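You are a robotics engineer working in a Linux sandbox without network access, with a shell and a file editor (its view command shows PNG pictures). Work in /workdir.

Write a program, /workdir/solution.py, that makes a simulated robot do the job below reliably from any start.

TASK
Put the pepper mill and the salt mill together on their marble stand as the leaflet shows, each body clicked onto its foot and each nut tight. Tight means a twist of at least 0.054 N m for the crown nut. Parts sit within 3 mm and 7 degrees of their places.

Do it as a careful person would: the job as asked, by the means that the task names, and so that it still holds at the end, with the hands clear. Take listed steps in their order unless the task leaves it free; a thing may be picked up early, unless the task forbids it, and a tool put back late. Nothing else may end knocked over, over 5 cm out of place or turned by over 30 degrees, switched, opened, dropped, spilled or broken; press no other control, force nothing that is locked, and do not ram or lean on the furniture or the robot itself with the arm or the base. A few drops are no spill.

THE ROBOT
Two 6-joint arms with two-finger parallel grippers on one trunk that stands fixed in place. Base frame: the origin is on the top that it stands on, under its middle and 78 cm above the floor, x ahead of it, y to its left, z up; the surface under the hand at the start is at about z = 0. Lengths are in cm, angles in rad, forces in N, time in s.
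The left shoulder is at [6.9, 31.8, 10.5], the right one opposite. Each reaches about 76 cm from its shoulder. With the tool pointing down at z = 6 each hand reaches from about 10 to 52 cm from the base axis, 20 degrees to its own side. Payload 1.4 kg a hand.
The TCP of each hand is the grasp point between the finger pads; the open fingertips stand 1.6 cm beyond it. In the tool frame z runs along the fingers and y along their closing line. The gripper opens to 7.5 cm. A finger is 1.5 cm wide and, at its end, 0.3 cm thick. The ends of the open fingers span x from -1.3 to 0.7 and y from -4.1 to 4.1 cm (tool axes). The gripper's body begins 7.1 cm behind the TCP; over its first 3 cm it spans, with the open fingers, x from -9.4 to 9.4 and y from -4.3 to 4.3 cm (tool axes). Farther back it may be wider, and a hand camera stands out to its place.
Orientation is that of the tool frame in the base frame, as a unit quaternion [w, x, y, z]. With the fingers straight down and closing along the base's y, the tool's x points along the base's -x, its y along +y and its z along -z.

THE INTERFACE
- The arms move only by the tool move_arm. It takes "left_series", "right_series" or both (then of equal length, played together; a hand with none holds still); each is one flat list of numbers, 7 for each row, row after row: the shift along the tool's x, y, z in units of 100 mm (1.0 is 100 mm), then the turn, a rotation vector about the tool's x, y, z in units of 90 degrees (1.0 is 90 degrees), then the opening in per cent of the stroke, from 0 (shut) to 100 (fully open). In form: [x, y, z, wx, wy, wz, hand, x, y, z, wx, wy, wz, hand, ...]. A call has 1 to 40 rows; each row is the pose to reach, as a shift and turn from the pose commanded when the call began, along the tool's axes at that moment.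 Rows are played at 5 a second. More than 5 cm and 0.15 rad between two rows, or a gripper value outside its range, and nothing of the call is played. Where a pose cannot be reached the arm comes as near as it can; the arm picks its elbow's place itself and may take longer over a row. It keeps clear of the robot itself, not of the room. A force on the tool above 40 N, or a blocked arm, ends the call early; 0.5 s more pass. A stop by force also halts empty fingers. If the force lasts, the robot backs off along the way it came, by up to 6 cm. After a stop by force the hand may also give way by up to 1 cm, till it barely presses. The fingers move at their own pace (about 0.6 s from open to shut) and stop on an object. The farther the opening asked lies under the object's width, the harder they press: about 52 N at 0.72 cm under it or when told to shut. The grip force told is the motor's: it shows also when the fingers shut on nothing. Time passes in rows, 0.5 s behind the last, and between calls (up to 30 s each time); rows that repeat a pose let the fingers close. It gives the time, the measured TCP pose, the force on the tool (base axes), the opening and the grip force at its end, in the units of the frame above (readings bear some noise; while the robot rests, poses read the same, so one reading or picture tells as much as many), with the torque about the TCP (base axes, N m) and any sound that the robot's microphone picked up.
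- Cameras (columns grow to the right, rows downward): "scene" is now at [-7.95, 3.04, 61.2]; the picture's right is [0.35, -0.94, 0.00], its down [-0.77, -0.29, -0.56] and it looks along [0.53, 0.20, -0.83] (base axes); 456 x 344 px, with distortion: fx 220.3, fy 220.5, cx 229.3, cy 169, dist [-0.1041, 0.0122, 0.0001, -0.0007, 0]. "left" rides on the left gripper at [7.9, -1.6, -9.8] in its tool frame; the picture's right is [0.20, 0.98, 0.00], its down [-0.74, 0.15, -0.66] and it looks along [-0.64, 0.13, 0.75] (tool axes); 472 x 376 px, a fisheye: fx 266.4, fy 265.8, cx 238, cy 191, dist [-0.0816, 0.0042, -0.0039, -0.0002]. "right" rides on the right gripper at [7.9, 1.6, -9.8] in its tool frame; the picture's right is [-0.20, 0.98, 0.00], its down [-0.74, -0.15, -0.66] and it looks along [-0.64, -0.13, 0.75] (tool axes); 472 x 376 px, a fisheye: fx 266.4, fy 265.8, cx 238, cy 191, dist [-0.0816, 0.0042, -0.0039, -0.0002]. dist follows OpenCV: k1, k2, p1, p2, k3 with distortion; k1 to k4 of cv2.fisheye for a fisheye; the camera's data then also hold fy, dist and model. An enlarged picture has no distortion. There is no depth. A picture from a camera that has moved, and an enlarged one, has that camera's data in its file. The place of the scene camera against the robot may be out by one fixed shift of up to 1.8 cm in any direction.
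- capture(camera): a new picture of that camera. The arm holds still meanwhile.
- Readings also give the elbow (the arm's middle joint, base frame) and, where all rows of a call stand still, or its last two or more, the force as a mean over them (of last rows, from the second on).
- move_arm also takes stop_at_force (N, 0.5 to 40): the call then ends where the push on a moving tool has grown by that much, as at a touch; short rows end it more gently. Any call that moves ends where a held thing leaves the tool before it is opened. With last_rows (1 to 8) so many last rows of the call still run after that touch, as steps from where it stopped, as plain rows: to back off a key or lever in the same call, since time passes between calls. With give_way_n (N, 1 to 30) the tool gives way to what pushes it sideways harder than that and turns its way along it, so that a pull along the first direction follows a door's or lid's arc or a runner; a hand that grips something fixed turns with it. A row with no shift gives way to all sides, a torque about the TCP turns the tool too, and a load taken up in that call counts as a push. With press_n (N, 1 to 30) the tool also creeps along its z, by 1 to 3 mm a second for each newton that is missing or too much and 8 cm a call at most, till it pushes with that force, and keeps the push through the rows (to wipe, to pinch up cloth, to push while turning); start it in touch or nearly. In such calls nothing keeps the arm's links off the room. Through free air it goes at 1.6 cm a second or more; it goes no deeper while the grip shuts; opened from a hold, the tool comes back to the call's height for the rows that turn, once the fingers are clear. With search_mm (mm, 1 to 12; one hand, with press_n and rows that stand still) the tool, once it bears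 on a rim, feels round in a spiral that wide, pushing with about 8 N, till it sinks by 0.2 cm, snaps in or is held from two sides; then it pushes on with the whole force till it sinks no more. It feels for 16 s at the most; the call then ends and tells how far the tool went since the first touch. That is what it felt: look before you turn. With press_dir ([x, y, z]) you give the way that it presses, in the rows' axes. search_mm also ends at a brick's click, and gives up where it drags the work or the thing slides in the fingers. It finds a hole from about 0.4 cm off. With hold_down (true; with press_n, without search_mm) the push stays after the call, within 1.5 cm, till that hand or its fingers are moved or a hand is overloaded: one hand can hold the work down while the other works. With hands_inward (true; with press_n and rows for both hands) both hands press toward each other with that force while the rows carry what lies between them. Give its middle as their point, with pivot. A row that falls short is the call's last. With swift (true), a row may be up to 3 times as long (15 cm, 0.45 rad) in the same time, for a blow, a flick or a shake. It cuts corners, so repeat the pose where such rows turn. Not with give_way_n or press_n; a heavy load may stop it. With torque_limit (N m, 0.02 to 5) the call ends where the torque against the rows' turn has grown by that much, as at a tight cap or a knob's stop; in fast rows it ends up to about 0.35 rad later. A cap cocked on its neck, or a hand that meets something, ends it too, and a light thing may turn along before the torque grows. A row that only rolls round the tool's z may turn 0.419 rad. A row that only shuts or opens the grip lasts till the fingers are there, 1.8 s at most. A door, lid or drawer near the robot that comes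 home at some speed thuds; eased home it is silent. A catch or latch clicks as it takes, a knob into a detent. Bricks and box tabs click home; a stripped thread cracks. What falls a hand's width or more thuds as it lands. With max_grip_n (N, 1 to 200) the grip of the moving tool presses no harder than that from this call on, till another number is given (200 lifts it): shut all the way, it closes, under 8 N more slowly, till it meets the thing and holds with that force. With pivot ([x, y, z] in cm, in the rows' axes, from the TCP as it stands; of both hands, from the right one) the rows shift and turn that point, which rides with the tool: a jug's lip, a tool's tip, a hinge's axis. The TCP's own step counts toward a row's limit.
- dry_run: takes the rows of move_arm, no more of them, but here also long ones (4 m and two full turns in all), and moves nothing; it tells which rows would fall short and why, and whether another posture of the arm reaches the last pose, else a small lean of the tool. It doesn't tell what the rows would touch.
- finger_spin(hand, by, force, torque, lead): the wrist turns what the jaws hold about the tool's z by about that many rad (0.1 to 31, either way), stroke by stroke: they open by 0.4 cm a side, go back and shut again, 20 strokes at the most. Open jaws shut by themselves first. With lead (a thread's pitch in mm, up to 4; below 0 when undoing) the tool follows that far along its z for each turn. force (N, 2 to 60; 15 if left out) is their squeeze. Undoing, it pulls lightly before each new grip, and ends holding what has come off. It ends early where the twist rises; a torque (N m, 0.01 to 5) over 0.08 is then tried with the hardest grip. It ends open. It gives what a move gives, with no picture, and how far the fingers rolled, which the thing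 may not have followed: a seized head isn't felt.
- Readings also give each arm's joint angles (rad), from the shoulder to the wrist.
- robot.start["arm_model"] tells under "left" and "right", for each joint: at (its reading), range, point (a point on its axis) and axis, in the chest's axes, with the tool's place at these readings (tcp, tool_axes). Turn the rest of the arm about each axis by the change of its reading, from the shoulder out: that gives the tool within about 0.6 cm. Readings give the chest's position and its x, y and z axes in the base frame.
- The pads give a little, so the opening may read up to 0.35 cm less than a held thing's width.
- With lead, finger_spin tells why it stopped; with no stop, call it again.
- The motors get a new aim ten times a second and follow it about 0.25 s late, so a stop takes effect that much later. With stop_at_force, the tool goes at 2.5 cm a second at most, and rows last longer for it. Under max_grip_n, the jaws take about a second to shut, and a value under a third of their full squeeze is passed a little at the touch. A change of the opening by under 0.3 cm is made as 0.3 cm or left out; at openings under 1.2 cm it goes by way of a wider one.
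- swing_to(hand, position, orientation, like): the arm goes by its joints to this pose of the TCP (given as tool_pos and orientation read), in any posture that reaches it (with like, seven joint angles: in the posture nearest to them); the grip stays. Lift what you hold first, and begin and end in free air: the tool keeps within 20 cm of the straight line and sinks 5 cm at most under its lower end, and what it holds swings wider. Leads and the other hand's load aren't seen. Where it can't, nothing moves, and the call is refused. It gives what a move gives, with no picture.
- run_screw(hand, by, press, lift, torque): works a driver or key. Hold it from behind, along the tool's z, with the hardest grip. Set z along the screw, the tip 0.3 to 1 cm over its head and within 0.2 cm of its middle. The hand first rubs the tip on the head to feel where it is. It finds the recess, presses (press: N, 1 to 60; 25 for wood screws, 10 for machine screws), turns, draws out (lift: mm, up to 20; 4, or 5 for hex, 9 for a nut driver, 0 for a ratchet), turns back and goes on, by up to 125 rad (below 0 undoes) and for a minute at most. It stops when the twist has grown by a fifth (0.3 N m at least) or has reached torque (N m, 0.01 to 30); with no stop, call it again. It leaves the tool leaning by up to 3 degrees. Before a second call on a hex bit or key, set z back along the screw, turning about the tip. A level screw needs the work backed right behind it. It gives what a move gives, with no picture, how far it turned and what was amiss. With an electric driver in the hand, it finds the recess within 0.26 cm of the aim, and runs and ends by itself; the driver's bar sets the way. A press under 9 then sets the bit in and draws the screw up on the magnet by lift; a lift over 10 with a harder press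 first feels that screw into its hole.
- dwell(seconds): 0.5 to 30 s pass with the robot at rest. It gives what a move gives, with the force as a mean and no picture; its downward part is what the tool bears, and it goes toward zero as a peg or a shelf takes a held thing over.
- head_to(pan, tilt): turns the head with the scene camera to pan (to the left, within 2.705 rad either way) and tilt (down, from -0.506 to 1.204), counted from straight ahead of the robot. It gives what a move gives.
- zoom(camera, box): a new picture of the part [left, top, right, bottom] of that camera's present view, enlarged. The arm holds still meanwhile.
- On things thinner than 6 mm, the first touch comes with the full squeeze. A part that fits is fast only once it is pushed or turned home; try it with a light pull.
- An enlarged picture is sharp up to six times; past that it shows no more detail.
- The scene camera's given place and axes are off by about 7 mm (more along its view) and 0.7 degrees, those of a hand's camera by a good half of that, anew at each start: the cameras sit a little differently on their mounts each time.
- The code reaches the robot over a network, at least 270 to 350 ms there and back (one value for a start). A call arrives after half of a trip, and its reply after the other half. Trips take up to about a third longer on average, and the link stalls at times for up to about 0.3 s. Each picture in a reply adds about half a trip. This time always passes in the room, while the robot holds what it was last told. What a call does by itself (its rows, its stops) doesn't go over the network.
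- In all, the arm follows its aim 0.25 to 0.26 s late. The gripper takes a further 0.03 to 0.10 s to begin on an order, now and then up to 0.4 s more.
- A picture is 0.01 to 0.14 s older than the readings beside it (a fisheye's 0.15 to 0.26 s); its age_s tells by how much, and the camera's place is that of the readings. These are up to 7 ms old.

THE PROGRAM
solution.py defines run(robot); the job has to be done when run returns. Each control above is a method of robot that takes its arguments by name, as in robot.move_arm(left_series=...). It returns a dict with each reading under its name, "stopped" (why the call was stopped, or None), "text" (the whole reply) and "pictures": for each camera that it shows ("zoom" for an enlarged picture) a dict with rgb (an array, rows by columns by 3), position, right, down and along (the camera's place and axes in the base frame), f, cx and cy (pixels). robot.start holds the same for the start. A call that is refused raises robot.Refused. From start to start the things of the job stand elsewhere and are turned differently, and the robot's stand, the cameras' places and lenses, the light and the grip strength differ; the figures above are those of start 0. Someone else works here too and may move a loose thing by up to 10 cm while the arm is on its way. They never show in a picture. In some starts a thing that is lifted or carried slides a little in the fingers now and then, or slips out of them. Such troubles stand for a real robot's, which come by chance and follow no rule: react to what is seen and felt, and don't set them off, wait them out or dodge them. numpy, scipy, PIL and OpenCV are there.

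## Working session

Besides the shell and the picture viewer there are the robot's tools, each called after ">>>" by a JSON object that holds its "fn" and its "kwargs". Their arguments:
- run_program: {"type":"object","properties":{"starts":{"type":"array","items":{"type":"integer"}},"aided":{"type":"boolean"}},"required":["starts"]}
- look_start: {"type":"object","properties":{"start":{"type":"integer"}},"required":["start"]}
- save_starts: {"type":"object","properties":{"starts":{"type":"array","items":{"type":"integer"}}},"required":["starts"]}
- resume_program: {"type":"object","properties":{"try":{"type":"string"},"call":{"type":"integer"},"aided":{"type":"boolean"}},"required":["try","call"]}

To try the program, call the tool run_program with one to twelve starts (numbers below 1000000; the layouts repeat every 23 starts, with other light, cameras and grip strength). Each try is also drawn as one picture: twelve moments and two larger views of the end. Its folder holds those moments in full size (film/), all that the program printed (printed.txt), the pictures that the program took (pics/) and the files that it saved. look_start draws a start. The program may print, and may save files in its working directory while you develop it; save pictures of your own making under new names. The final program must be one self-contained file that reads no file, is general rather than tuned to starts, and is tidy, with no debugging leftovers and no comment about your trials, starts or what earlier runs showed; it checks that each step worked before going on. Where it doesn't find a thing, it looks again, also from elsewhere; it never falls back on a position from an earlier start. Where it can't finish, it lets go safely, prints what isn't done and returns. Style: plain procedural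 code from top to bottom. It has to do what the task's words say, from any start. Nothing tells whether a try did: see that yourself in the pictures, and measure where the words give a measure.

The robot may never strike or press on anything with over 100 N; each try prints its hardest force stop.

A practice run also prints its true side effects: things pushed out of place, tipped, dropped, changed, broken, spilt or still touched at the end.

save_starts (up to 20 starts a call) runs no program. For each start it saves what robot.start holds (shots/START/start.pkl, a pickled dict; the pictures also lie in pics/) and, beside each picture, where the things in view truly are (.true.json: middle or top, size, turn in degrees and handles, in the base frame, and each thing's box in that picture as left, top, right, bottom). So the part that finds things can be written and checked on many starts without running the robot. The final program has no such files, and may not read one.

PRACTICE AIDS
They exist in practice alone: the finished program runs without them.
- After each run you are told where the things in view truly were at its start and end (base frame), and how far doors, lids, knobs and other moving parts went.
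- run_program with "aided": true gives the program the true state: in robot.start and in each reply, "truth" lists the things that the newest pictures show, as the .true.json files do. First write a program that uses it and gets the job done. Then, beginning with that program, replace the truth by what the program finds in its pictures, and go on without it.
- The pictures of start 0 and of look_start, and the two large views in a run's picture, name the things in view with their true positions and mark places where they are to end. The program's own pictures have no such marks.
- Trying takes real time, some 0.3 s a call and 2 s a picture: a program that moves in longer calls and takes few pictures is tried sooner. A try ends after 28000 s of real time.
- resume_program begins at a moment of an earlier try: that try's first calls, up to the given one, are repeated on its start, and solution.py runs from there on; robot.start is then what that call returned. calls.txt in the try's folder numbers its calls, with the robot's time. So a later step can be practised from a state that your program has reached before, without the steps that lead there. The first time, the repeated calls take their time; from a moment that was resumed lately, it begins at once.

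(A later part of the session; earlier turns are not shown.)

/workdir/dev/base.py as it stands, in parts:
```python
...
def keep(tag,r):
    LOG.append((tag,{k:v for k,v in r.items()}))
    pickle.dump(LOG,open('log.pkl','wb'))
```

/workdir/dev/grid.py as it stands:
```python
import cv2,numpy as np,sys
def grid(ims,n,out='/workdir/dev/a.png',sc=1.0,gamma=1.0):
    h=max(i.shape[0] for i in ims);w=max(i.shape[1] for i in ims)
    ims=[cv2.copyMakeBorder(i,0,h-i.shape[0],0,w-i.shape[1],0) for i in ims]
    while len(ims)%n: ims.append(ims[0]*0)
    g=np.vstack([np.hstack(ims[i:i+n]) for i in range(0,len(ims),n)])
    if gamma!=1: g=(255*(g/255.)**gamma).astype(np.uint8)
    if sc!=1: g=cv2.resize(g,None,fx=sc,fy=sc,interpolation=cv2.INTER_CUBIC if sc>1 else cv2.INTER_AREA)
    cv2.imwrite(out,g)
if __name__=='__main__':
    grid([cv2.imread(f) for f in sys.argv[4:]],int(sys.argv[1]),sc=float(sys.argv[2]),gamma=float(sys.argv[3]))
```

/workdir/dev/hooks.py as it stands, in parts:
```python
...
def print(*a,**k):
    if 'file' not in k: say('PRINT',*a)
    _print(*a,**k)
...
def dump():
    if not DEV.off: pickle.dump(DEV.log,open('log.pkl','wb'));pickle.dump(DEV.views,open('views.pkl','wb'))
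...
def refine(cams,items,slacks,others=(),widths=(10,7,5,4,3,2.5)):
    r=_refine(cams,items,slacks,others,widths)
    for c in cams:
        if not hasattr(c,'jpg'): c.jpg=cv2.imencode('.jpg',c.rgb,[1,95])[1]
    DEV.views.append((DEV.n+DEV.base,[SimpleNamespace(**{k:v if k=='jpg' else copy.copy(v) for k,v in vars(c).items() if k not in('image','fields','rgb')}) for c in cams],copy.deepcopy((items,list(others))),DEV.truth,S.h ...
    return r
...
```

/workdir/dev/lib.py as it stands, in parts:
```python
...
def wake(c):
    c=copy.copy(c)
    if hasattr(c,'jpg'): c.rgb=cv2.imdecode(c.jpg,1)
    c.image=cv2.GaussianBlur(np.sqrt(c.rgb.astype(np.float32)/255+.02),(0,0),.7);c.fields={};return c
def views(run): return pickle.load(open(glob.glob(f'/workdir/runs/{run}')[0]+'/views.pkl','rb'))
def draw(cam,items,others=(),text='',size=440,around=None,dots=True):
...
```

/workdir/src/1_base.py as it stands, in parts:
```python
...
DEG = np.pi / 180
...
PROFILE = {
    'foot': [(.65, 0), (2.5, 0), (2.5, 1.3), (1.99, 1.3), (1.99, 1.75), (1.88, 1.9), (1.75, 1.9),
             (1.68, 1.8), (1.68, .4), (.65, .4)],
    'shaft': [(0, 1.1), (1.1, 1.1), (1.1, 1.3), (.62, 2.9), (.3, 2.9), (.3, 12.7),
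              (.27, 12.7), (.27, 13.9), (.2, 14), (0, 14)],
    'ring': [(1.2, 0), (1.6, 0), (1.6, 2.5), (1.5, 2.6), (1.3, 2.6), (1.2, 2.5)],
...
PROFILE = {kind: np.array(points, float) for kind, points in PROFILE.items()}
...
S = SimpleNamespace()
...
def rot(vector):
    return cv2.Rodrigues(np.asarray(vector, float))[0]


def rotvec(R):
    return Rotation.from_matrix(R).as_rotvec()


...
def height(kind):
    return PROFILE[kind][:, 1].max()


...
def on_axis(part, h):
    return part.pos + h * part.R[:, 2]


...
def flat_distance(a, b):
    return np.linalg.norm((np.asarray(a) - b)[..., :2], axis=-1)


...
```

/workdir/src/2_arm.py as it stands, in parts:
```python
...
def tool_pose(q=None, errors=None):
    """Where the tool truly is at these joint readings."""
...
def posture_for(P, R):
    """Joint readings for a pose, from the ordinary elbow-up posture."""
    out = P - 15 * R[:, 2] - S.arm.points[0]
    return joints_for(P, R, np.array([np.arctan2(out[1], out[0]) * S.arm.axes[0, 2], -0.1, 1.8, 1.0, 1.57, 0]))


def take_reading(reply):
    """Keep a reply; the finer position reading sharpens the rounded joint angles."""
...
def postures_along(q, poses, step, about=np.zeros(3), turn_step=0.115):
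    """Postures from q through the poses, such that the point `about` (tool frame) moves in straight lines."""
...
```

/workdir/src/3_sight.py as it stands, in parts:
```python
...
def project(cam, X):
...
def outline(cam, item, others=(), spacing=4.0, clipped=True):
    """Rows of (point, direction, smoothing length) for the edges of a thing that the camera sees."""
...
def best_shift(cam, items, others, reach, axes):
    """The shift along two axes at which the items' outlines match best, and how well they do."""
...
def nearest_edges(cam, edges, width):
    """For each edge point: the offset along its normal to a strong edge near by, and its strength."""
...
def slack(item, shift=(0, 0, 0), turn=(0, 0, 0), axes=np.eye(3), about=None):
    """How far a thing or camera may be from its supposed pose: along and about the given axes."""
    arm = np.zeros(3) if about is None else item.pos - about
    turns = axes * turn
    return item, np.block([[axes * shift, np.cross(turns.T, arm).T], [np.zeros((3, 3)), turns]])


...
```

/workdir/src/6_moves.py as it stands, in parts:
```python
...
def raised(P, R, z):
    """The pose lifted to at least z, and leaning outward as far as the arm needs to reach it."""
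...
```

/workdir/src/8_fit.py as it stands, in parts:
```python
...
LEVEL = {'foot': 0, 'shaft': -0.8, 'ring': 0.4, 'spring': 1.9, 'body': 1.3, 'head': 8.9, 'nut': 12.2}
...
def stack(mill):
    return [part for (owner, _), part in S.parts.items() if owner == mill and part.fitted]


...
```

```bash
cd /workdir/dev; cat > data.py <<'E'
"""watch views in the true frame -> /workdir/dev/cache/RUN.pkl"""
from lib import *
import os,re
def true_stand(V):
    for v in V:
        for t in v[3]:
            if t['name']=='marble mill stand': return np.r_[t['centre'][:2],5.6]
def truth_for(item,truth,Q,d):
    c=Q@(on_axis(item,height(item.kind)/2))+d
    ts=[t for t in truth if item.kind in t['name'] and 'size' in t and 'holder' not in t['name']]
    if not ts: return None
    t=min(ts,key=lambda t:np.linalg.norm(c-t['centre']))
    return t if np.linalg.norm(c-t['centre'])<3 else None
def load(run):
    V=views(run);ts=true_stand(V);out=[]
    for n,cams,(items,others),truth,held in V:
        if len(cams)!=2 or items[-1].kind!='stand': continue
        st=items[-1];Q=st.R.T;d=ts-Q@st.pos
        allt=list(items)+[o for o in others if not any(o is i for i in items)]
        for t in allt:
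            t.truth=truth_for(t,truth,Q,d) if t.kind in LEVEL else None
        for t in allt+cams: t.pos,t.R=Q@t.pos+d,Q@t.R
        for c in cams:
            c.blinds=[np.c_[b[:,:3]@Q.T,b[:,3]-b[:,:3]@Q.T@d] for b in c.blinds]
        out.append(NS(run=run,n=n,cams=cams,items=items,others=allt,held=held,truth=truth))
    return out
if __name__=='__main__':
    for run in sys.argv[1:]:
        W=load(run);E={}
        for w in W:
            p=w.items[0]
            if p.truth: E.setdefault((p.kind,w.held),[]).append(on_axis(p,height(p.kind)/2)-p.truth['centre'])
        print(run,W[0].items[-1].pos,np.mean([w.cams[1].pos for w in W],0),np.std([w.cams[1].pos for w in W],0))
        for k,e in E.items(): print('  ',k,len(e),np.mean(e,0),np.std(e,0),np.abs(e).max(0))
E
python3 data.py 021_start0 021_start2 021_start8 021_start13
```

```text
021_start0 [39.5 30.2  5.6] [-7.91  2.26 62.74] [0.01 0.02 0.02]
   ('foot', True) 9 [-0.11 -0.04  0.13] [0.07 0.04 0.05] [0.17 0.1  0.22]
   ('foot', False) 2 [ 0.01 -0.02 -0.06] [0.01 0.02 0.02] [0.03 0.04 0.07]
   ('shaft', True) 12 [-0.03 -0.03  0.16] [0.08 0.05 0.12] [0.24 0.09 0.36]
   ('shaft', False) 2 [-0.01 -0.01  0.07] [0.03 0.01 0.08] [0.04 0.03 0.15]
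   ('ring', True) 4 [ 0.11 -0.07  0.03] [0.07 0.06 0.13] [0.19 0.13 0.25]
   ('ring', False) 1 [-0.08 -0.02 -0.02] [0. 0. 0.] [0.08 0.02 0.02]
021_start2 [34.5 35.2  5.6] [-6.98  4.4  63.32] [0.09 0.04 0.04]
   ('foot', True) 10 [-0.12  0.    0.12] [0.09 0.07 0.07] [0.3  0.18 0.25]
   ('foot', False) 2 [-0.07  0.01  0.03] [0.01 0.09 0.  ] [0.08 0.1  0.03]
   ('shaft', True) 14 [-0.03  0.02  0.2 ] [0.06 0.03 0.04] [0.15 0.07 0.28]
   ('shaft', False) 2 [-0.04 -0.01  0.13] [0.   0.01 0.  ] [0.04 0.02 0.14]
   ('ring', True) 5 [ 0.29  0.03 -0.05] [0.19 0.03 0.15] [0.42 0.06 0.25]
   ('ring', False) 1 [ 0.01  0.03 -0.26] [0. 0. 0.] [0.01 0.03 0.26]
021_start8 [39.5 20.2  5.6] [-9.15  2.58 62.59] [0.02 0.01 0.02]
   ('foot', True) 10 [-0.1  -0.02  0.1 ] [0.04 0.03 0.04] [0.14 0.06 0.16]
   ('foot', False) 2 [-0.07 -0.01  0.02] [0.01 0.02 0.02] [0.08 0.02 0.04]
   ('shaft', True) 11 [-0.13 -0.02  0.2 ] [0.1  0.06 0.06] [0.35 0.12 0.32]
   ('shaft', False) 2 [-0.09 -0.01  0.13] [0.02 0.01 0.05] [0.11 0.02 0.18]
   ('ring', True) 16 [ 0.06 -0.09  0.01] [0.1  0.07 0.12] [0.27 0.19 0.3 ]
   ('ring', False) 2 [-0.07 -0.01  0.  ] [0.02 0.02 0.02] [0.09 0.02 0.02]
   ('spring', True) 46 [ 0.46 -0.24  0.16] [0.2  0.1  0.32] [0.87 0.6  1.05]
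   ('spring', False) 1 [ 0.04 -0.07 -0.32] [0. 0. 0.] [0.04 0.07 0.32]
021_start13 [39.5 25.2  5.6] [-10.51   4.98  60.54] [0.04 0.12 0.04]
   ('foot', True) 8 [-0.11 -0.01  0.11] [0.02 0.04 0.03] [0.14 0.07 0.17]
   ('foot', False) 2 [-0.04 -0.02 -0.02] [0.02 0.03 0.01] [0.05 0.06 0.03]
   ('shaft', True) 21 [ 0.62 -0.2  -0.03] [0.34 0.08 0.24] [1.   0.3  0.63]
   ('shaft', False) 2 [ 0.08 -0.08  0.05] [0.   0.01 0.02] [0.08 0.08 0.07]
   ('ring', True) 9 [ 0.17 -0.14 -0.01] [0.06 0.04 0.07] [0.24 0.21 0.16]
   ('ring', False) 2 [-0.06 -0.1  -0.03] [0.01 0.   0.03] [0.07 0.1  0.05]
   ('spring', True) 22 [ 0.56 -0.32 -0.1 ] [0.31 0.17 0.11] [1.06 0.63 0.34]
   ('spring', False) 2 [ 0.64 -0.37 -0.63] [0.62 0.26 0.51] [1.26 0.64 1.14]
   ('body', True) 9 [-0.04 -0.06  0.05] [0.07 0.07 0.09] [0.15 0.15 0.24]
   ('body', False) 2 [-0.14  0.01  0.07] [0.02 0.01 0.04] [0.16 0.02 0.11]
   ('head', True) 13 [-0.03 -0.09 -0.03] [0.08 0.04 0.06] [0.2  0.2  0.15]
   ('head', False) 2 [-0.03 -0.07  0.01] [0.   0.03 0.05] [0.03 0.1  0.07]
   ('nut', True) 12 [-0.07 -0.06  0.03] [0.06 0.04 0.05] [0.16 0.11 0.13]
   ('nut', False) 20 [-0.04  0.    0.03] [0.05 0.11 0.04] [0.13 0.19 0.07]
```

```bash
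cd /workdir/dev; cat > b1.py <<'E'
from data import *
def to_truth(w):
    for t in w.others:
        if getattr(t,'truth',None):
            if t.truth['tilt']==0: t.R=np.eye(3)
            t.pos=np.array(t.truth['centre'])-height(t.kind)/2*t.R[:,2]
            if t is not w.items[0] or not w.held:
                if t.truth['tilt']==0: t.pos[2]=t.truth['foot_top_z'][0]
ims=[]
for run in sys.argv[1:]:
    W=load(run)
    for w in (W[0],W[len(W)//3]):
        to_truth(w);c=wake(w.cams[1]);st=w.items[-1]
        its=[st]+[t for t in w.others if getattr(t,'truth',None) and t is not w.items[0] and flat_distance(t.pos,st.pos)<7]
        p0,R0=c.pos.copy(),c.R.copy()
        sh,sc=best_shift(c,its,w.others,1.5,c.R);c.pos=c.pos-sh
        refine([c],its,[slack(c,[1]*3,[.012]*3,c.R,st.pos)],w.others)
        print(run,w.n,(c.pos-p0)@R0,rotvec(R0.T@c.R)/DEG,[round(t.support,2) for t in its],c.focal)
        ims.append(draw(c,its,w.others,f'{run} {w.n}',800))
montage(ims,2)
E
python3 b1.py 021_start2 021_start13
```

```text
021_start2 59 [-0.73  0.54 -0.07] [0.29 0.52 0.82] [np.float64(0.94)] [991.4 991.4]
021_start2 107 [-0.1   0.21  0.02] [0.13 0.11 0.56] [np.float64(0.92), np.float64(0.4)] [1000.5 1000.5]
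021_start13 68 [ 0.18 -0.56  0.52] [-0.39 -0.04 -0.21] [np.float64(0.91)] [985.4 985.4]
021_start13 263 [ 0.21 -0.16  0.14] [-0.12 -0.15 -0.13] [np.float64(0.89), np.float64(0.78), np.float64(0.0), np.float64(0.0), np.float64(0.0), np.float64(0.0)] [984.2 984.2]
```

View /workdir/dev/a.png

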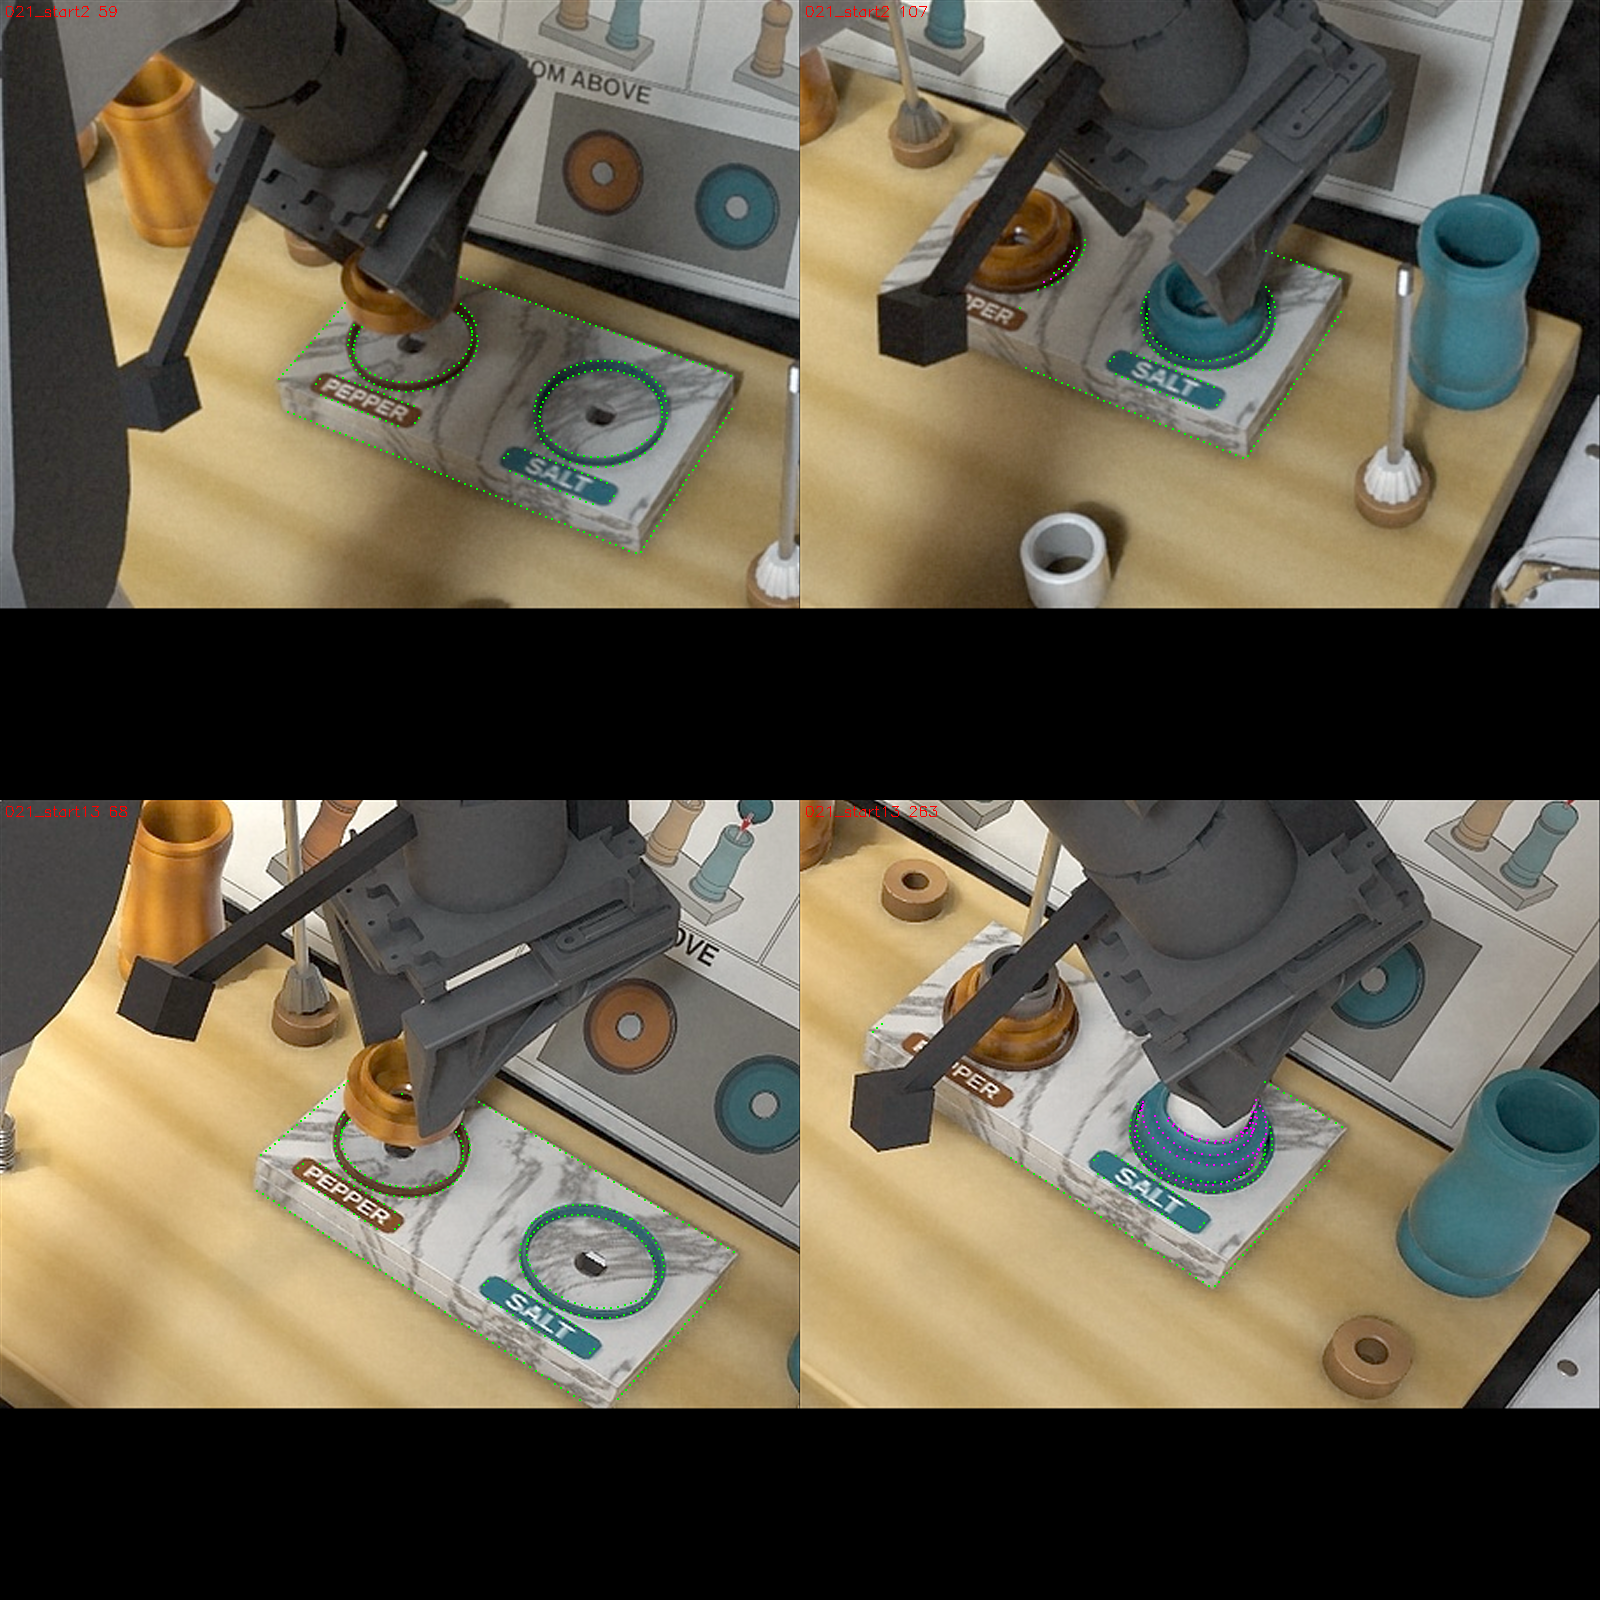

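```bash
cd /workdir/dev; cat > b2.py <<'E'
from lib import *
ims=[]
for run,kind,ks,rad,h in [('021_start13','spring',(0,1,3),1.9,1.4),('021_start8','spring',(0,1,4),1.9,1.4),('021_start13','shaft',(2,3,8),2.4,1.6),('021_start8','shaft',(3,6,8),2.4,1.6)]:
    V=[v for v in views(run) if v[2][0][0].kind==kind]
    for k in ks:
        v=V[k];it=v[2][0][0];c=wake(v[1][0])
        ims.append(draw(c,[it],(),f'{run} {v[0]} f{c.focal[0]:.0f} d{np.linalg.norm(c.pos-it.pos):.0f}',400,(on_axis(it,h),rad),False)[::-1,::-1])
montage(ims,4)
E
python3 b2.py
```

```text
(no output)
```

View /workdir/dev/a.png

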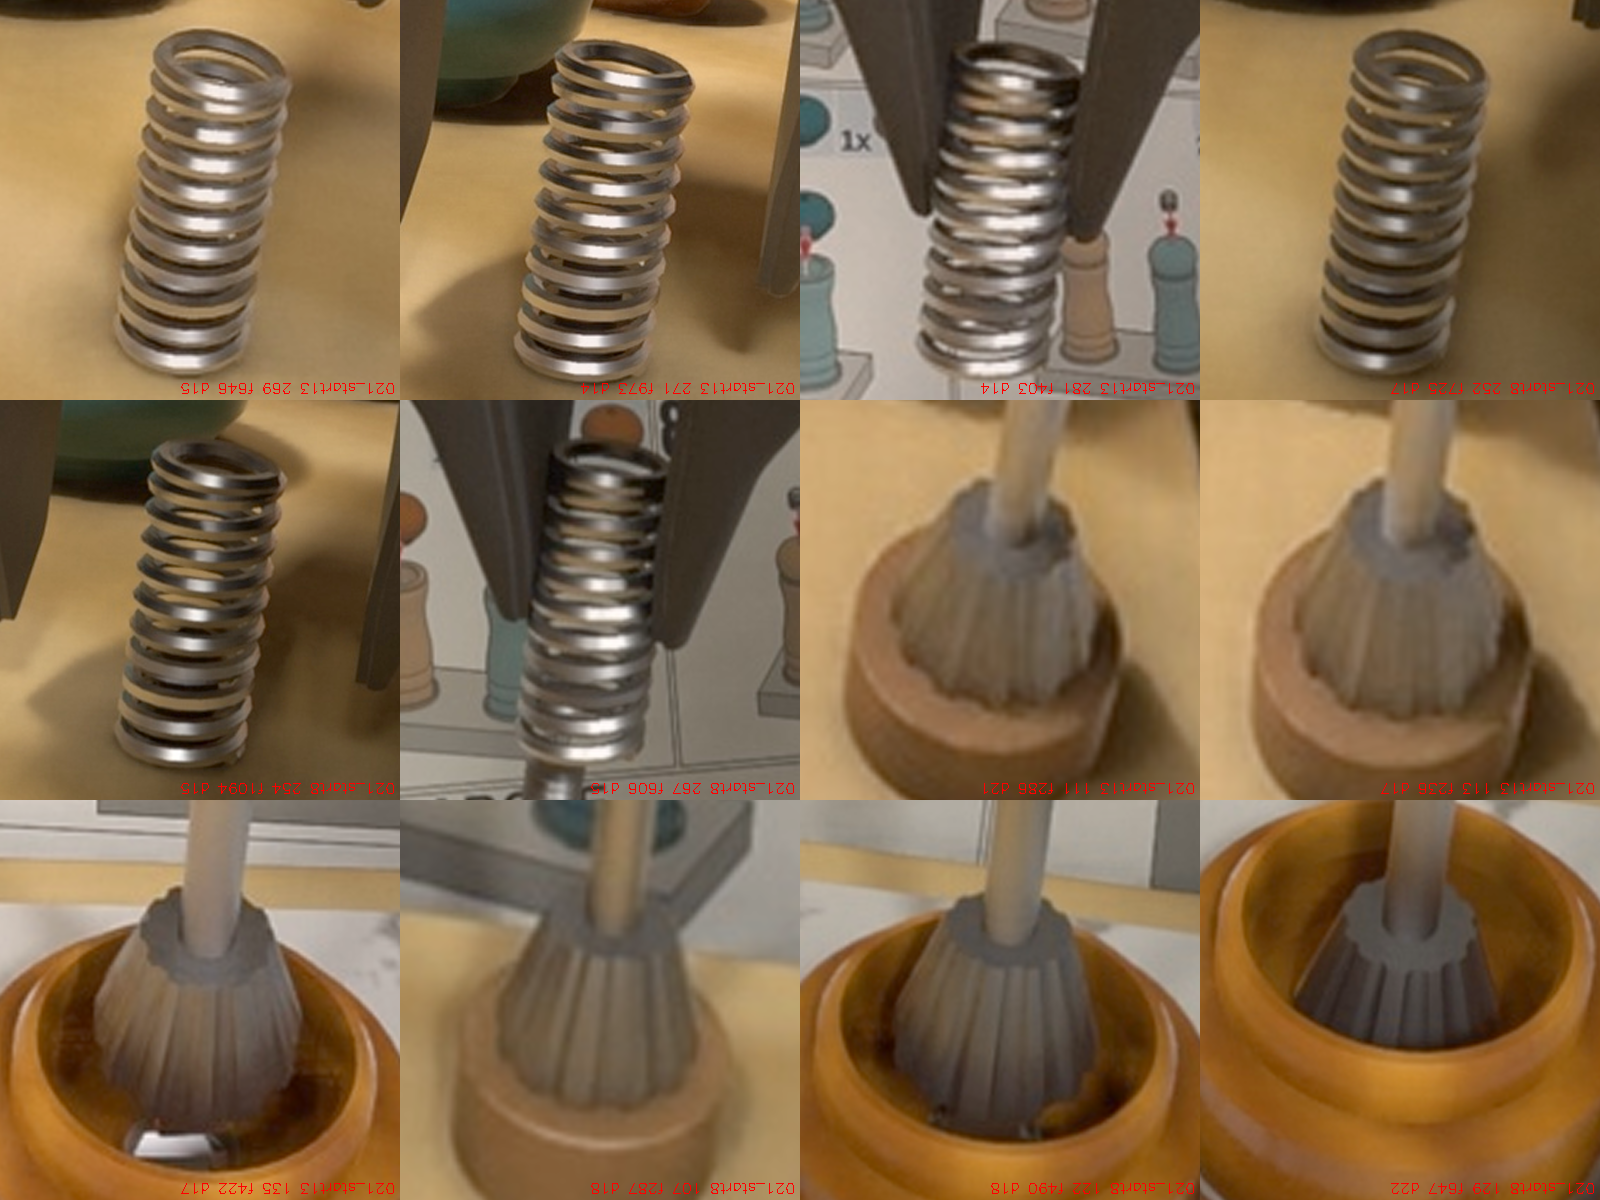

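```bash
cd /workdir/dev; cat > bundle.py <<'E'
import lib
from data import *
G=vars(lib)
def to_truth(w):
    for t in w.others:
        if getattr(t,'truth',None):
            if t.truth['tilt']==0: t.R=np.eye(3)
            t.pos=np.array(t.truth['centre'])-height(t.kind)/2*t.R[:,2]
            if t.truth['tilt']==0 and abs(t.truth['foot_top_z'][0]-5.6-LEVEL[t.kind])<.01: t.pos[2]=t.truth['foot_top_z'][0]
PROFILE['shaft']=np.array([(0,1.2),(1.1,1.2),(1.1,1.4),(.62,2.7),(.3,2.7),(.3,12.7),(.27,12.7),(.27,13.9),(.2,14),(0,14)])
PROFILE['spring']=np.array([(.46,0),(.6,0),(.6,2.8),(.46,2.8)])
PROFILE['ring']=np.array([(1.2,0),(1.52,0),(1.6,.08),(1.6,2.5),(1.5,2.6),(1.3,2.6),(1.2,2.5)])
KINDS=['foot','shaft','ring','body','head','nut','rim']
OFF={};n=0
for k in KINDS: OFF[k]=n;n+=PROFILE[k].size
OFF['stand']=n;n+=6
RUNS=['021_start0','021_start2','021_start8','021_start13']
for r in RUNS: OFF[r]=n;n+=6
NG=n
def pulls(cam,X,normals):
    return np.stack([((project(cam,X+1e-3*e)-project(cam,X))*normals).sum(1)/1e-3 for e in np.eye(3)],1)
def shape_jac(item,X,pull):
    J=np.zeros((len(X),NG));x=(X-item.pos)@item.R;p=pull@item.R;i=np.arange(len(X))
    def turned(kind,x,p,i):
        r=np.hypot(x[:,0],x[:,1]);a=PROFILE[kind];s=np.roll(a,-1,0)-a;q=np.c_[r,x[:,2]][:,None]-a
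        u=np.clip((q*s).sum(2)/((s*s).sum(1)+1e-12),0,1);k=np.linalg.norm(q-u[...,None]*s,axis=2).argmin(1);u=u[np.arange(len(x)),k]
        pr=(p[:,0]*x[:,0]+p[:,1]*x[:,1])/(r+1e-9)
        for kk,ww in((k,1-u),((k+1)%len(a),u)):
            np.add.at(J,(i,OFF[kind]+2*kk),ww*pr);np.add.at(J,(i,OFF[kind]+2*kk+1),ww*p[:,2])
    if item.kind in KINDS: turned(item.kind,x,p,i)
    elif item.kind=='stand':
        o=OFF['stand'];hx,hy=G['STAND_HALF'];lx,ly=G['LABEL_HALF'];LX=G['LABEL_X'];y=x[:,1]-np.sign(x[:,1])*4.8
        ex=np.abs(np.abs(x[:,0])-hx)<1e-6;ey=np.abs(np.abs(x[:,1])-hy)<1e-6
        l1=np.abs(np.abs(x[:,0]-LX)-lx)<1e-6;l2=np.abs(np.abs(y)-ly)<1e-6
        J[:,o]=ex*p[:,0]*np.sign(x[:,0]);J[:,o+1]=ey*p[:,1]*np.sign(x[:,1]);J[:,o+2]=-p[:,2]*(x[:,2]<-1)
        J[:,o+3]=(l1|l2)*p[:,0];J[:,o+4]=l1*p[:,0]*np.sign(x[:,0]-LX);J[:,o+5]=l2*p[:,1]*np.sign(y)
        m=~(ex|ey|l1|l2);turned('rim',np.c_[x[:,0],y,x[:,2]][m],p[m],i[m])
    return J
def items_of(w):
    return [t for t in w.items if t.kind!='spring' and (t.kind=='stand' or t.truth)]
def slacks_of(w):
    c=w.cams[0];out=[slack(c,[.6]*3,[.015]*3,c.R,w.items[0].pos)]
    for t in items_of(w):
        if t.kind=='stand': continue
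        a=max(t.truth['tilt'],.3)*DEG*.7;z=.005 if abs(t.pos[2]-5.6-LEVEL[t.kind])<.011 and t.truth['tilt']==0 else .03
        out.append(slack(t,[.03,.03,z],[a,a,0],np.eye(3),on_axis(t,height(t.kind)/2)))
    return out
def normal_eq(w,cams,width):
    sl=w.sl;rows=[];offs=[];st=[]
    for ci,cam in enumerate(cams):
        for it in items_of(w):
            e=outline(cam,it,w.others)
            if not len(e): continue
            nm,off,s=nearest_edges(cam,e,width);X=e[:,:3];p=pulls(cam,X,nm)
            Jl=np.hstack([((m is it)-(m is w.cams[ci]))*np.c_[p,np.cross(X-m.pos,p)]@b for m,b in sl])
            Jg=shape_jac(it,X,p)
            if ci==1: Jg[:,OFF[w.run]:OFF[w.run]+6]=-np.c_[p,np.cross(X-cam.pos,p)]
            rows.append(np.c_[Jg,Jl]);offs.append(off);st.append(s)
    J,off,s=np.vstack(rows),np.concatenate(offs),np.concatenate(st)
    sc=max(.8,.35*width);ch=np.zeros(J.shape[1]-NG);Jl=J[:,NG:]
    for _ in range(6):
        wt=s/(1+((off-Jl@ch)/sc)**2)**2/(3*sc)**2
        ch=np.linalg.solve(Jl.T@(Jl*wt[:,None])+np.eye(len(ch)),Jl.T@(wt*off)-w.spent)
    H=J.T@(J*wt[:,None]);b=J.T@(wt*off);H[NG:,NG:]+=np.eye(len(ch));b[NG:]-=w.spent
    w.fit=(s*(np.abs(off-Jl@ch)<1.5)).mean()
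    return H,b
def mv(m,d): m.pos,m.R=m.pos+d[:3],rot(d[3:])@m.R
if __name__=='__main__':
    W=[];SC={}
    for run in RUNS:
        ws=load(run);w=ws[0];to_truth(w);c=wake(w.cams[1]);st=w.items[-1]
        c.pos=c.pos-best_shift(c,[st],w.others,1.5,c.R)[0];refine([c],[st],[slack(c,[1]*3,[.012]*3,c.R,st.pos)],w.others)
        SC[run]=NS(pos=c.pos,R=c.R)
        for w in ws:
            p=w.items[0]
            if not p.truth or p.kind=='spring' or p.truth['tilt']>4: continue
            p0=p.pos.copy();to_truth(w);c=wake(w.cams[0]);best=None;its=items_of(w)
            for d in (0*p0,p.pos-p0):
                c.pos,c.R=w.cams[0].pos+d,w.cams[0].R
                c.pos=c.pos-best_shift(c,its,w.others,.4,c.R)[0]
                refine([c],its,[slack(c,[.5]*3,[.012]*3,c.R,p.pos)],w.others)
                s=np.mean([t.support for t in its])
                if best is None or s>best[0]: best=s,c.pos,c.R
            w.cams[0].pos,w.cams[0].R=best[1:];w.sl=slacks_of(w);w.spent=np.zeros(6*len(w.sl));W.append(w)
    prior=np.zeros(NG);spent=np.zeros(NG)
    for k in KINDS:
        a=PROFILE[k];sg=np.full(a.shape,.05);sg[a[:,0]==0,0]=1e-4;sg[(a[:,1]==0),1]=1e-4
        if k!='rim': sg[a[:,1]==a[:,1].max(),1]=1e-4
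        prior[OFF[k]:OFF[k]+a.size]=sg.ravel()
    prior[OFF['stand']:OFF['stand']+6]=.1
    for r in RUNS: prior[OFF[r]:OFF[r]+6]=[1,1,1,.02,.02,.02]
    for width in (7,5,4,3,3,2.5,2.5):
        Hs=np.diag(1/prior**2);bs=-spent/prior**2;keep=[]
        for w in W:
            w.cams[1].pos,w.cams[1].R=SC[w.run].pos,SC[w.run].R
            H,b=normal_eq(w,[wake(c) for c in w.cams],width);A=np.linalg.solve(H[NG:,NG:],np.c_[H[NG:,:NG],b[NG:]]);keep.append(A)
            Hs+=H[:NG,:NG]-H[:NG,NG:]@A[:,:-1];bs+=b[:NG]-H[:NG,NG:]@A[:,-1]
        g=np.linalg.solve(Hs,bs);spent+=g
        for w,A in zip(W,keep):
            l=A[:,-1]-A[:,:-1]@g;w.spent+=l
            for (m,b),d in zip(w.sl,l.reshape(-1,6)): mv(m,b@d)
        for k in KINDS:
            a=PROFILE[k];d=g[OFF[k]:OFF[k]+a.size].reshape(-1,2);d[prior[OFF[k]:OFF[k]+a.size].reshape(-1,2)<1e-3]=0;a+=d
        d=g[OFF['stand']:];G['STAND_HALF']=tuple(np.add(G['STAND_HALF'],d[:2]));G['STAND_THICK']+=d[2];G['LABEL_X']+=d[3];G['LABEL_HALF']=tuple(np.add(G['LABEL_HALF'],d[4:6]))
        for r in RUNS: mv(SC[r],g[OFF[r]:OFF[r]+6])
        print(width,np.mean([w.fit for w in W]).round(3),flush=True)
    for k in KINDS: print(k,[tuple(v) for v in PROFILE[k].round(2).tolist()])
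    print(np.round([*G['STAND_HALF'],G['STAND_THICK'],G['LABEL_X'],*G['LABEL_HALF']],3))
    for r in RUNS: print(r,SC[r].pos)
    for w in W: w.cams[1].pos,w.cams[1].R=SC[w.run].pos,SC[w.run].R
    pickle.dump((W,SC,PROFILE,{k:G[k] for k in('STAND_HALF','STAND_THICK','LABEL_X','LABEL_HALF')}),open('bundle.pkl','wb'))
E
time python3 bundle.py
```

```text
7 0.718
5 0.793
4 0.828
3 0.85
3 0.851
2.5 0.859
2.5 0.859
foot [(0.66, 0.0), (2.47, 0.0), (2.5, 1.3), (1.98, 1.3), (1.99, 1.76), (1.88, 1.9), (1.74, 1.9), (1.72, 1.8), (1.65, 0.4), (0.67, 0.27)]
shaft [(0.0, 1.2), (1.11, 1.21), (1.14, 1.48), (0.7, 2.72), (0.3, 2.72), (0.3, 12.73), (0.29, 12.73), (0.28, 13.89), (0.18, 14.0), (0.0, 14.0)]
ring [(1.2, 0.0), (1.49, 0.0), (1.6, 0.08), (1.6, 2.51), (1.5, 2.6), (1.31, 2.6), (1.18, 2.48)]
body [(2.05, 0.0), (2.53, 0.0), (2.51, 0.99), (2.49, 1.14), (2.5, 1.61), (2.46, 2.52), (2.19, 4.02), (2.08, 5.22), (2.22, 6.28), (2.43, 7.43), (2.38, 7.9), (2.29, 8.2), (1.79, 8.2), (1.65, 1.0)]
head [(0.35, 0.0), (1.5, 0.0), (1.57, 0.48), (2.06, 0.59), (2.44, 1.08), (2.54, 1.67), (2.42, 2.27), (2.05, 2.83), (1.31, 3.22), (0.34, 3.3)]
nut [(0.0, 0.0), (0.82, 0.0), (0.83, 1.02), (0.74, 1.33), (0.39, 1.53), (0.0, 1.6)]
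rim [(2.58, 0.0), (2.89, 0.0), (2.87, 0.41), (2.67, 0.36)]
[ 4.58  8.99  1.95 -3.76  0.64  2.68]
021_start0 [-8.38  2.48 62.11]
021_start2 [-7.73  4.9  62.54]
021_start8 [-8.41  2.19 62.97]
021_start13 [-9.46  6.13 60.19]
real	2m33.432s
user	3m50.921s
sys	0m1.926s
```

```bash
cd /workdir/dev; cat > b3.py <<'E'
import lib
from lib import *
W,SC,P,ST=pickle.load(open('bundle.pkl','rb'));PROFILE.update(P);vars(lib).update(ST)
ims=[]
for a in sys.argv[2:]:
    run,kind,k,ci,rad=a.split(':');w=[w for w in W if w.run.endswith('t'+run) and w.items[0].kind==kind][int(k)]
    it=w.items[0];c=wake(w.cams[int(ci)])
    ims.append(draw(c,[t for t in w.items],w.others,f'{run} {w.n} {w.fit:.2f}',530,(on_axis(it,min(1,height(it.kind)/2)),float(rad))))
montage(ims,int(sys.argv[1]))
E
python3 b3.py 3 2:foot:1:0:4.5 2:shaft:2:0:4 2:ring:2:0:4 2:foot:1:1:4.5 13:ring:4:0:4 2:ring:2:1:4
```

```text
(no output)
```

View /workdir/dev/a.png

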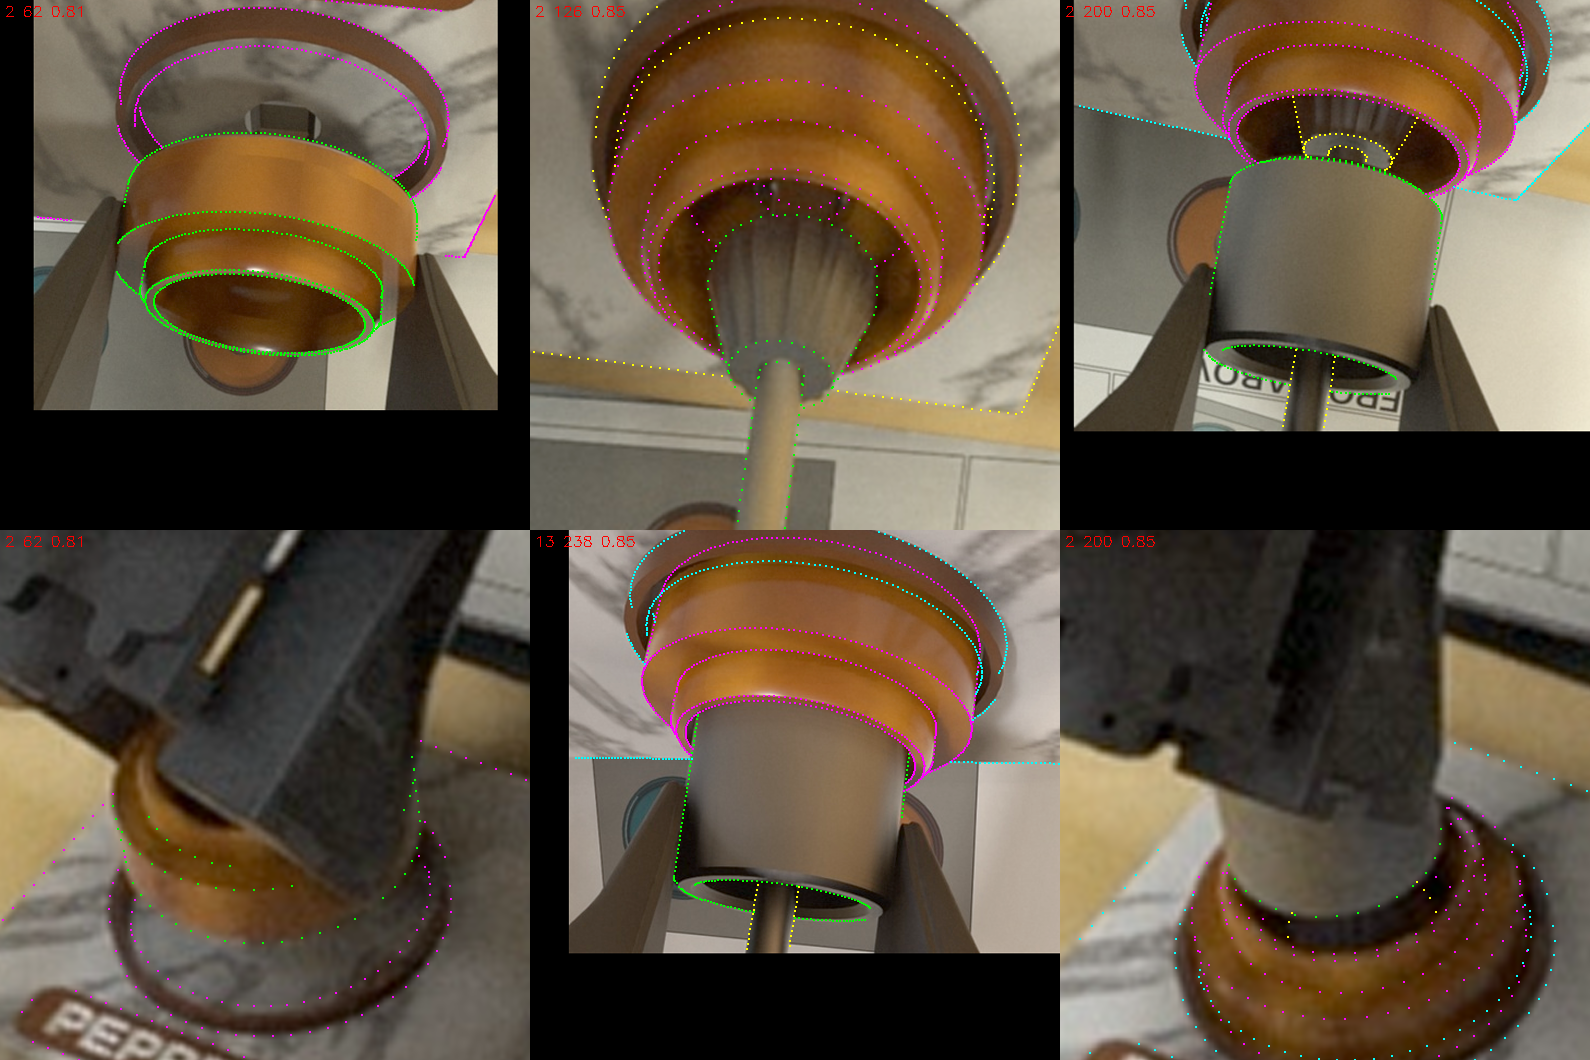

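```bash
cd /workdir
tail -22 runs/021_start0/trace.txt | cut -c1-220; ls runs/021_start0/*.pkl; tail -5 runs/021_start0/calls.txt | cut -c1-200
```

```text
[182 371s] #### install pepper ring
[185 384s] sight ring d [-0.23 -0.05  0.09] z 0.09 s 0.79 off [-0.33  0.01 -2.35] | T [26.0, 59.7, 4.9] y-90 t0 L-2.0
[187 387s] sight ring d [ 0.09 -0.07  0.04] z 0.14 s 0.78 off [ 0.01 -0.1  -0.19] | T [26.0, 59.7, 4.9] y-90 t0 L-2.0
[188 389s] dip 0.19 0.04
[190 394s] == picked the pepper ring 3.09 heading 127
[190 394s] fit heading -21
[194 405s] watch ring d [0.23 0.27 0.39] L 14.95 off [-0.02  0.29] lean [ 1.1 -0. ] tip [-0.04 -0.06] s 0.99 | T [39.5, 35.4, 21.6] y121 t0 L14.7
[197 410s] watch ring d [-0.06 -0.13 -0.34] L 2.84 off [-0.21 -0.28] lean [0.5 0.5] tip  s 0.77 | T [39.2, 34.8, 9.7] y121 t1 L2.8
[199 419s] trim [0.27 0.3 ] -> [ 0.05 -0.03] 2
[201 419s] watch ring d [ 0.04 -0.08 -0.06] L 2.84 off [ 0.06 -0.03] lean [ 0.1 -0. ] tip  s 0.78 | T [39.4, 35.1, 9.8] y122 t1 L2.9
[202 424s] dip 1.69 1.67
[204 424s] watch ring d [-0.11  0.12 -0.04] L 1.11 off [-0.02  0.02] lean [4.8 0.4] tip  s 0.79 | T [39.4, 35.0, 8.1] y121 t5 L1.0
[208 429s] watch ring d [-0.22 -0.   -0.02] L 0.38 off [-0.22 -0.  ] lean [ 1.7 -0.8] tip  s 0.73 | T [39.4, 35.0, 7.3] y122 t0 L0.4
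[208 429s] #### install salt ring
[210 437s] sight ring d [ 0.02 -0.38  0.01] z 0.01 s 0.83 off [ 0.09 -0.43 -2.34] | T [26.5, 24.7, 4.9] y-90 t0 L-2.0
[212 440s] sight ring d [ 0.16  0.02 -0.02] z -0.02 s 0.7 off [ 0.14 -0.05  0.02] | T [26.5, 24.7, 4.9] y-90 t0 L-2.0
[214 447s] trim [ 0.13 -0.05] -> [-0.03 -0.05] 2
[216 452s] == picked the salt ring 3.09 heading -86
[216 452s] fit heading -29
[216 452s] PRINT there is no free way for the hand; trying again
[220 461s] PRINT Stopped: there is no free way for the hand. Not done: salt ring, pepper spring, salt spring, pepper body, salt body, pepper head, salt head, pepper nut, salt nut
[220 461s] real 1131 cpu 88
runs/021_start0/ck_0036_pfoot.pkl
runs/021_start0/ck_0082_sfoot.pkl
runs/021_start0/ck_0112_pshaft.pkl
runs/021_start0/ck_0144_sshaft.pkl
runs/021_start0/ck_0182_pring.pkl
runs/021_start0/ck_0208_sring.pkl
runs/021_start0/log.pkl
runs/021_start0/views.pkl
216 452.2 s move_arm
217 455.0 s move_arm
218 457.8 s move_arm
219 459.5 s move_arm
220 461.4 s move_arm
```

```bash
cd /workdir/dev; cat > d1.py <<'E'
from lib import *
vars(S).update(pickle.load(open('../runs/021_start0/ck_0208_sring.pkl','rb')))
L=pickle.load(open('../runs/021_start0/log.pkl','rb'))
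for n in (216,220):
    take_reading(L[n][2]);P,R=tool_pose();print(n,S.q,P,S.arm.limits.T)
    for z in np.arange(P[2],33,3):
        try:
            r=raised(P,R,z);print(z,(rotvec(r[1]@R.T)/DEG).round(),posture_for(*r),end=' ');q=postures_along(S.q,[r],3.2);print(q[-1])
        except Trouble as t: print(z,t)
E
python3 d1.py
```

```text
216 [-0.14 -0.21  2.16  1.3   0.87 -1.71] [26.18 25.02 10.45] [[-2.58 -1.54  0.03 -1.54  0.03 -2.06]
 [ 3.02  2.06  3.05  1.54  3.11  2.06]]
10.449750498838728 [0. 0. 0.] [-0.14 -0.21  2.16  1.3   0.87 -1.71] [-0.14 -0.21  2.16  1.3   0.87 -1.71]
13.449750498838728 [0. 0. 0.] [-0.14 -0.21  2.04  1.42  0.87 -1.71] [-0.14 -0.21  2.04  1.42  0.87 -1.71]
16.44975049883873 [-1. -5.  0.] [-0.17 -0.27  1.97  1.49  0.84 -1.75] [-0.17 -0.27  1.97  1.49  0.84 -1.75]
19.44975049883873 [ -5. -19.   0.] [-0.27 -0.42  2.    1.48  0.72 -1.89] [-0.27 -0.42  2.    1.48  0.72 -1.89]
22.44975049883873 a pose is out of reach
25.44975049883873 a pose is out of reach
28.44975049883873 a pose is out of reach
31.44975049883873 a pose is out of reach
220 [-0.25 -0.15  2.16  1.35  0.89 -1.85] [26.12 27.29  9.51] [[-2.58 -1.54  0.03 -1.54  0.03 -2.06]
 [ 3.02  2.06  3.05  1.54  3.11  2.06]]
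9.512489271689738 [0. 0. 0.] [-0.25 -0.15  2.16  1.35  0.89 -1.85] [-0.25 -0.15  2.16  1.35  0.89 -1.85]
12.512489271689738 [0. 0. 0.] [-0.25 -0.17  2.05  1.47  0.89 -1.85] [-0.25 -0.17  2.05  1.47  0.89 -1.85]
15.512489271689738 [ -2. -15.   0.] [-0.34 -0.34  2.08  1.47  0.79 -1.99] [-0.34 -0.34  2.08  1.47  0.79 -1.99]
18.512489271689738 a pose is out of reach
21.512489271689738 a pose is out of reach
24.512489271689738 a pose is out of reach
27.512489271689738 a pose is out of reach
30.512489271689738 a pose is out of reach
```

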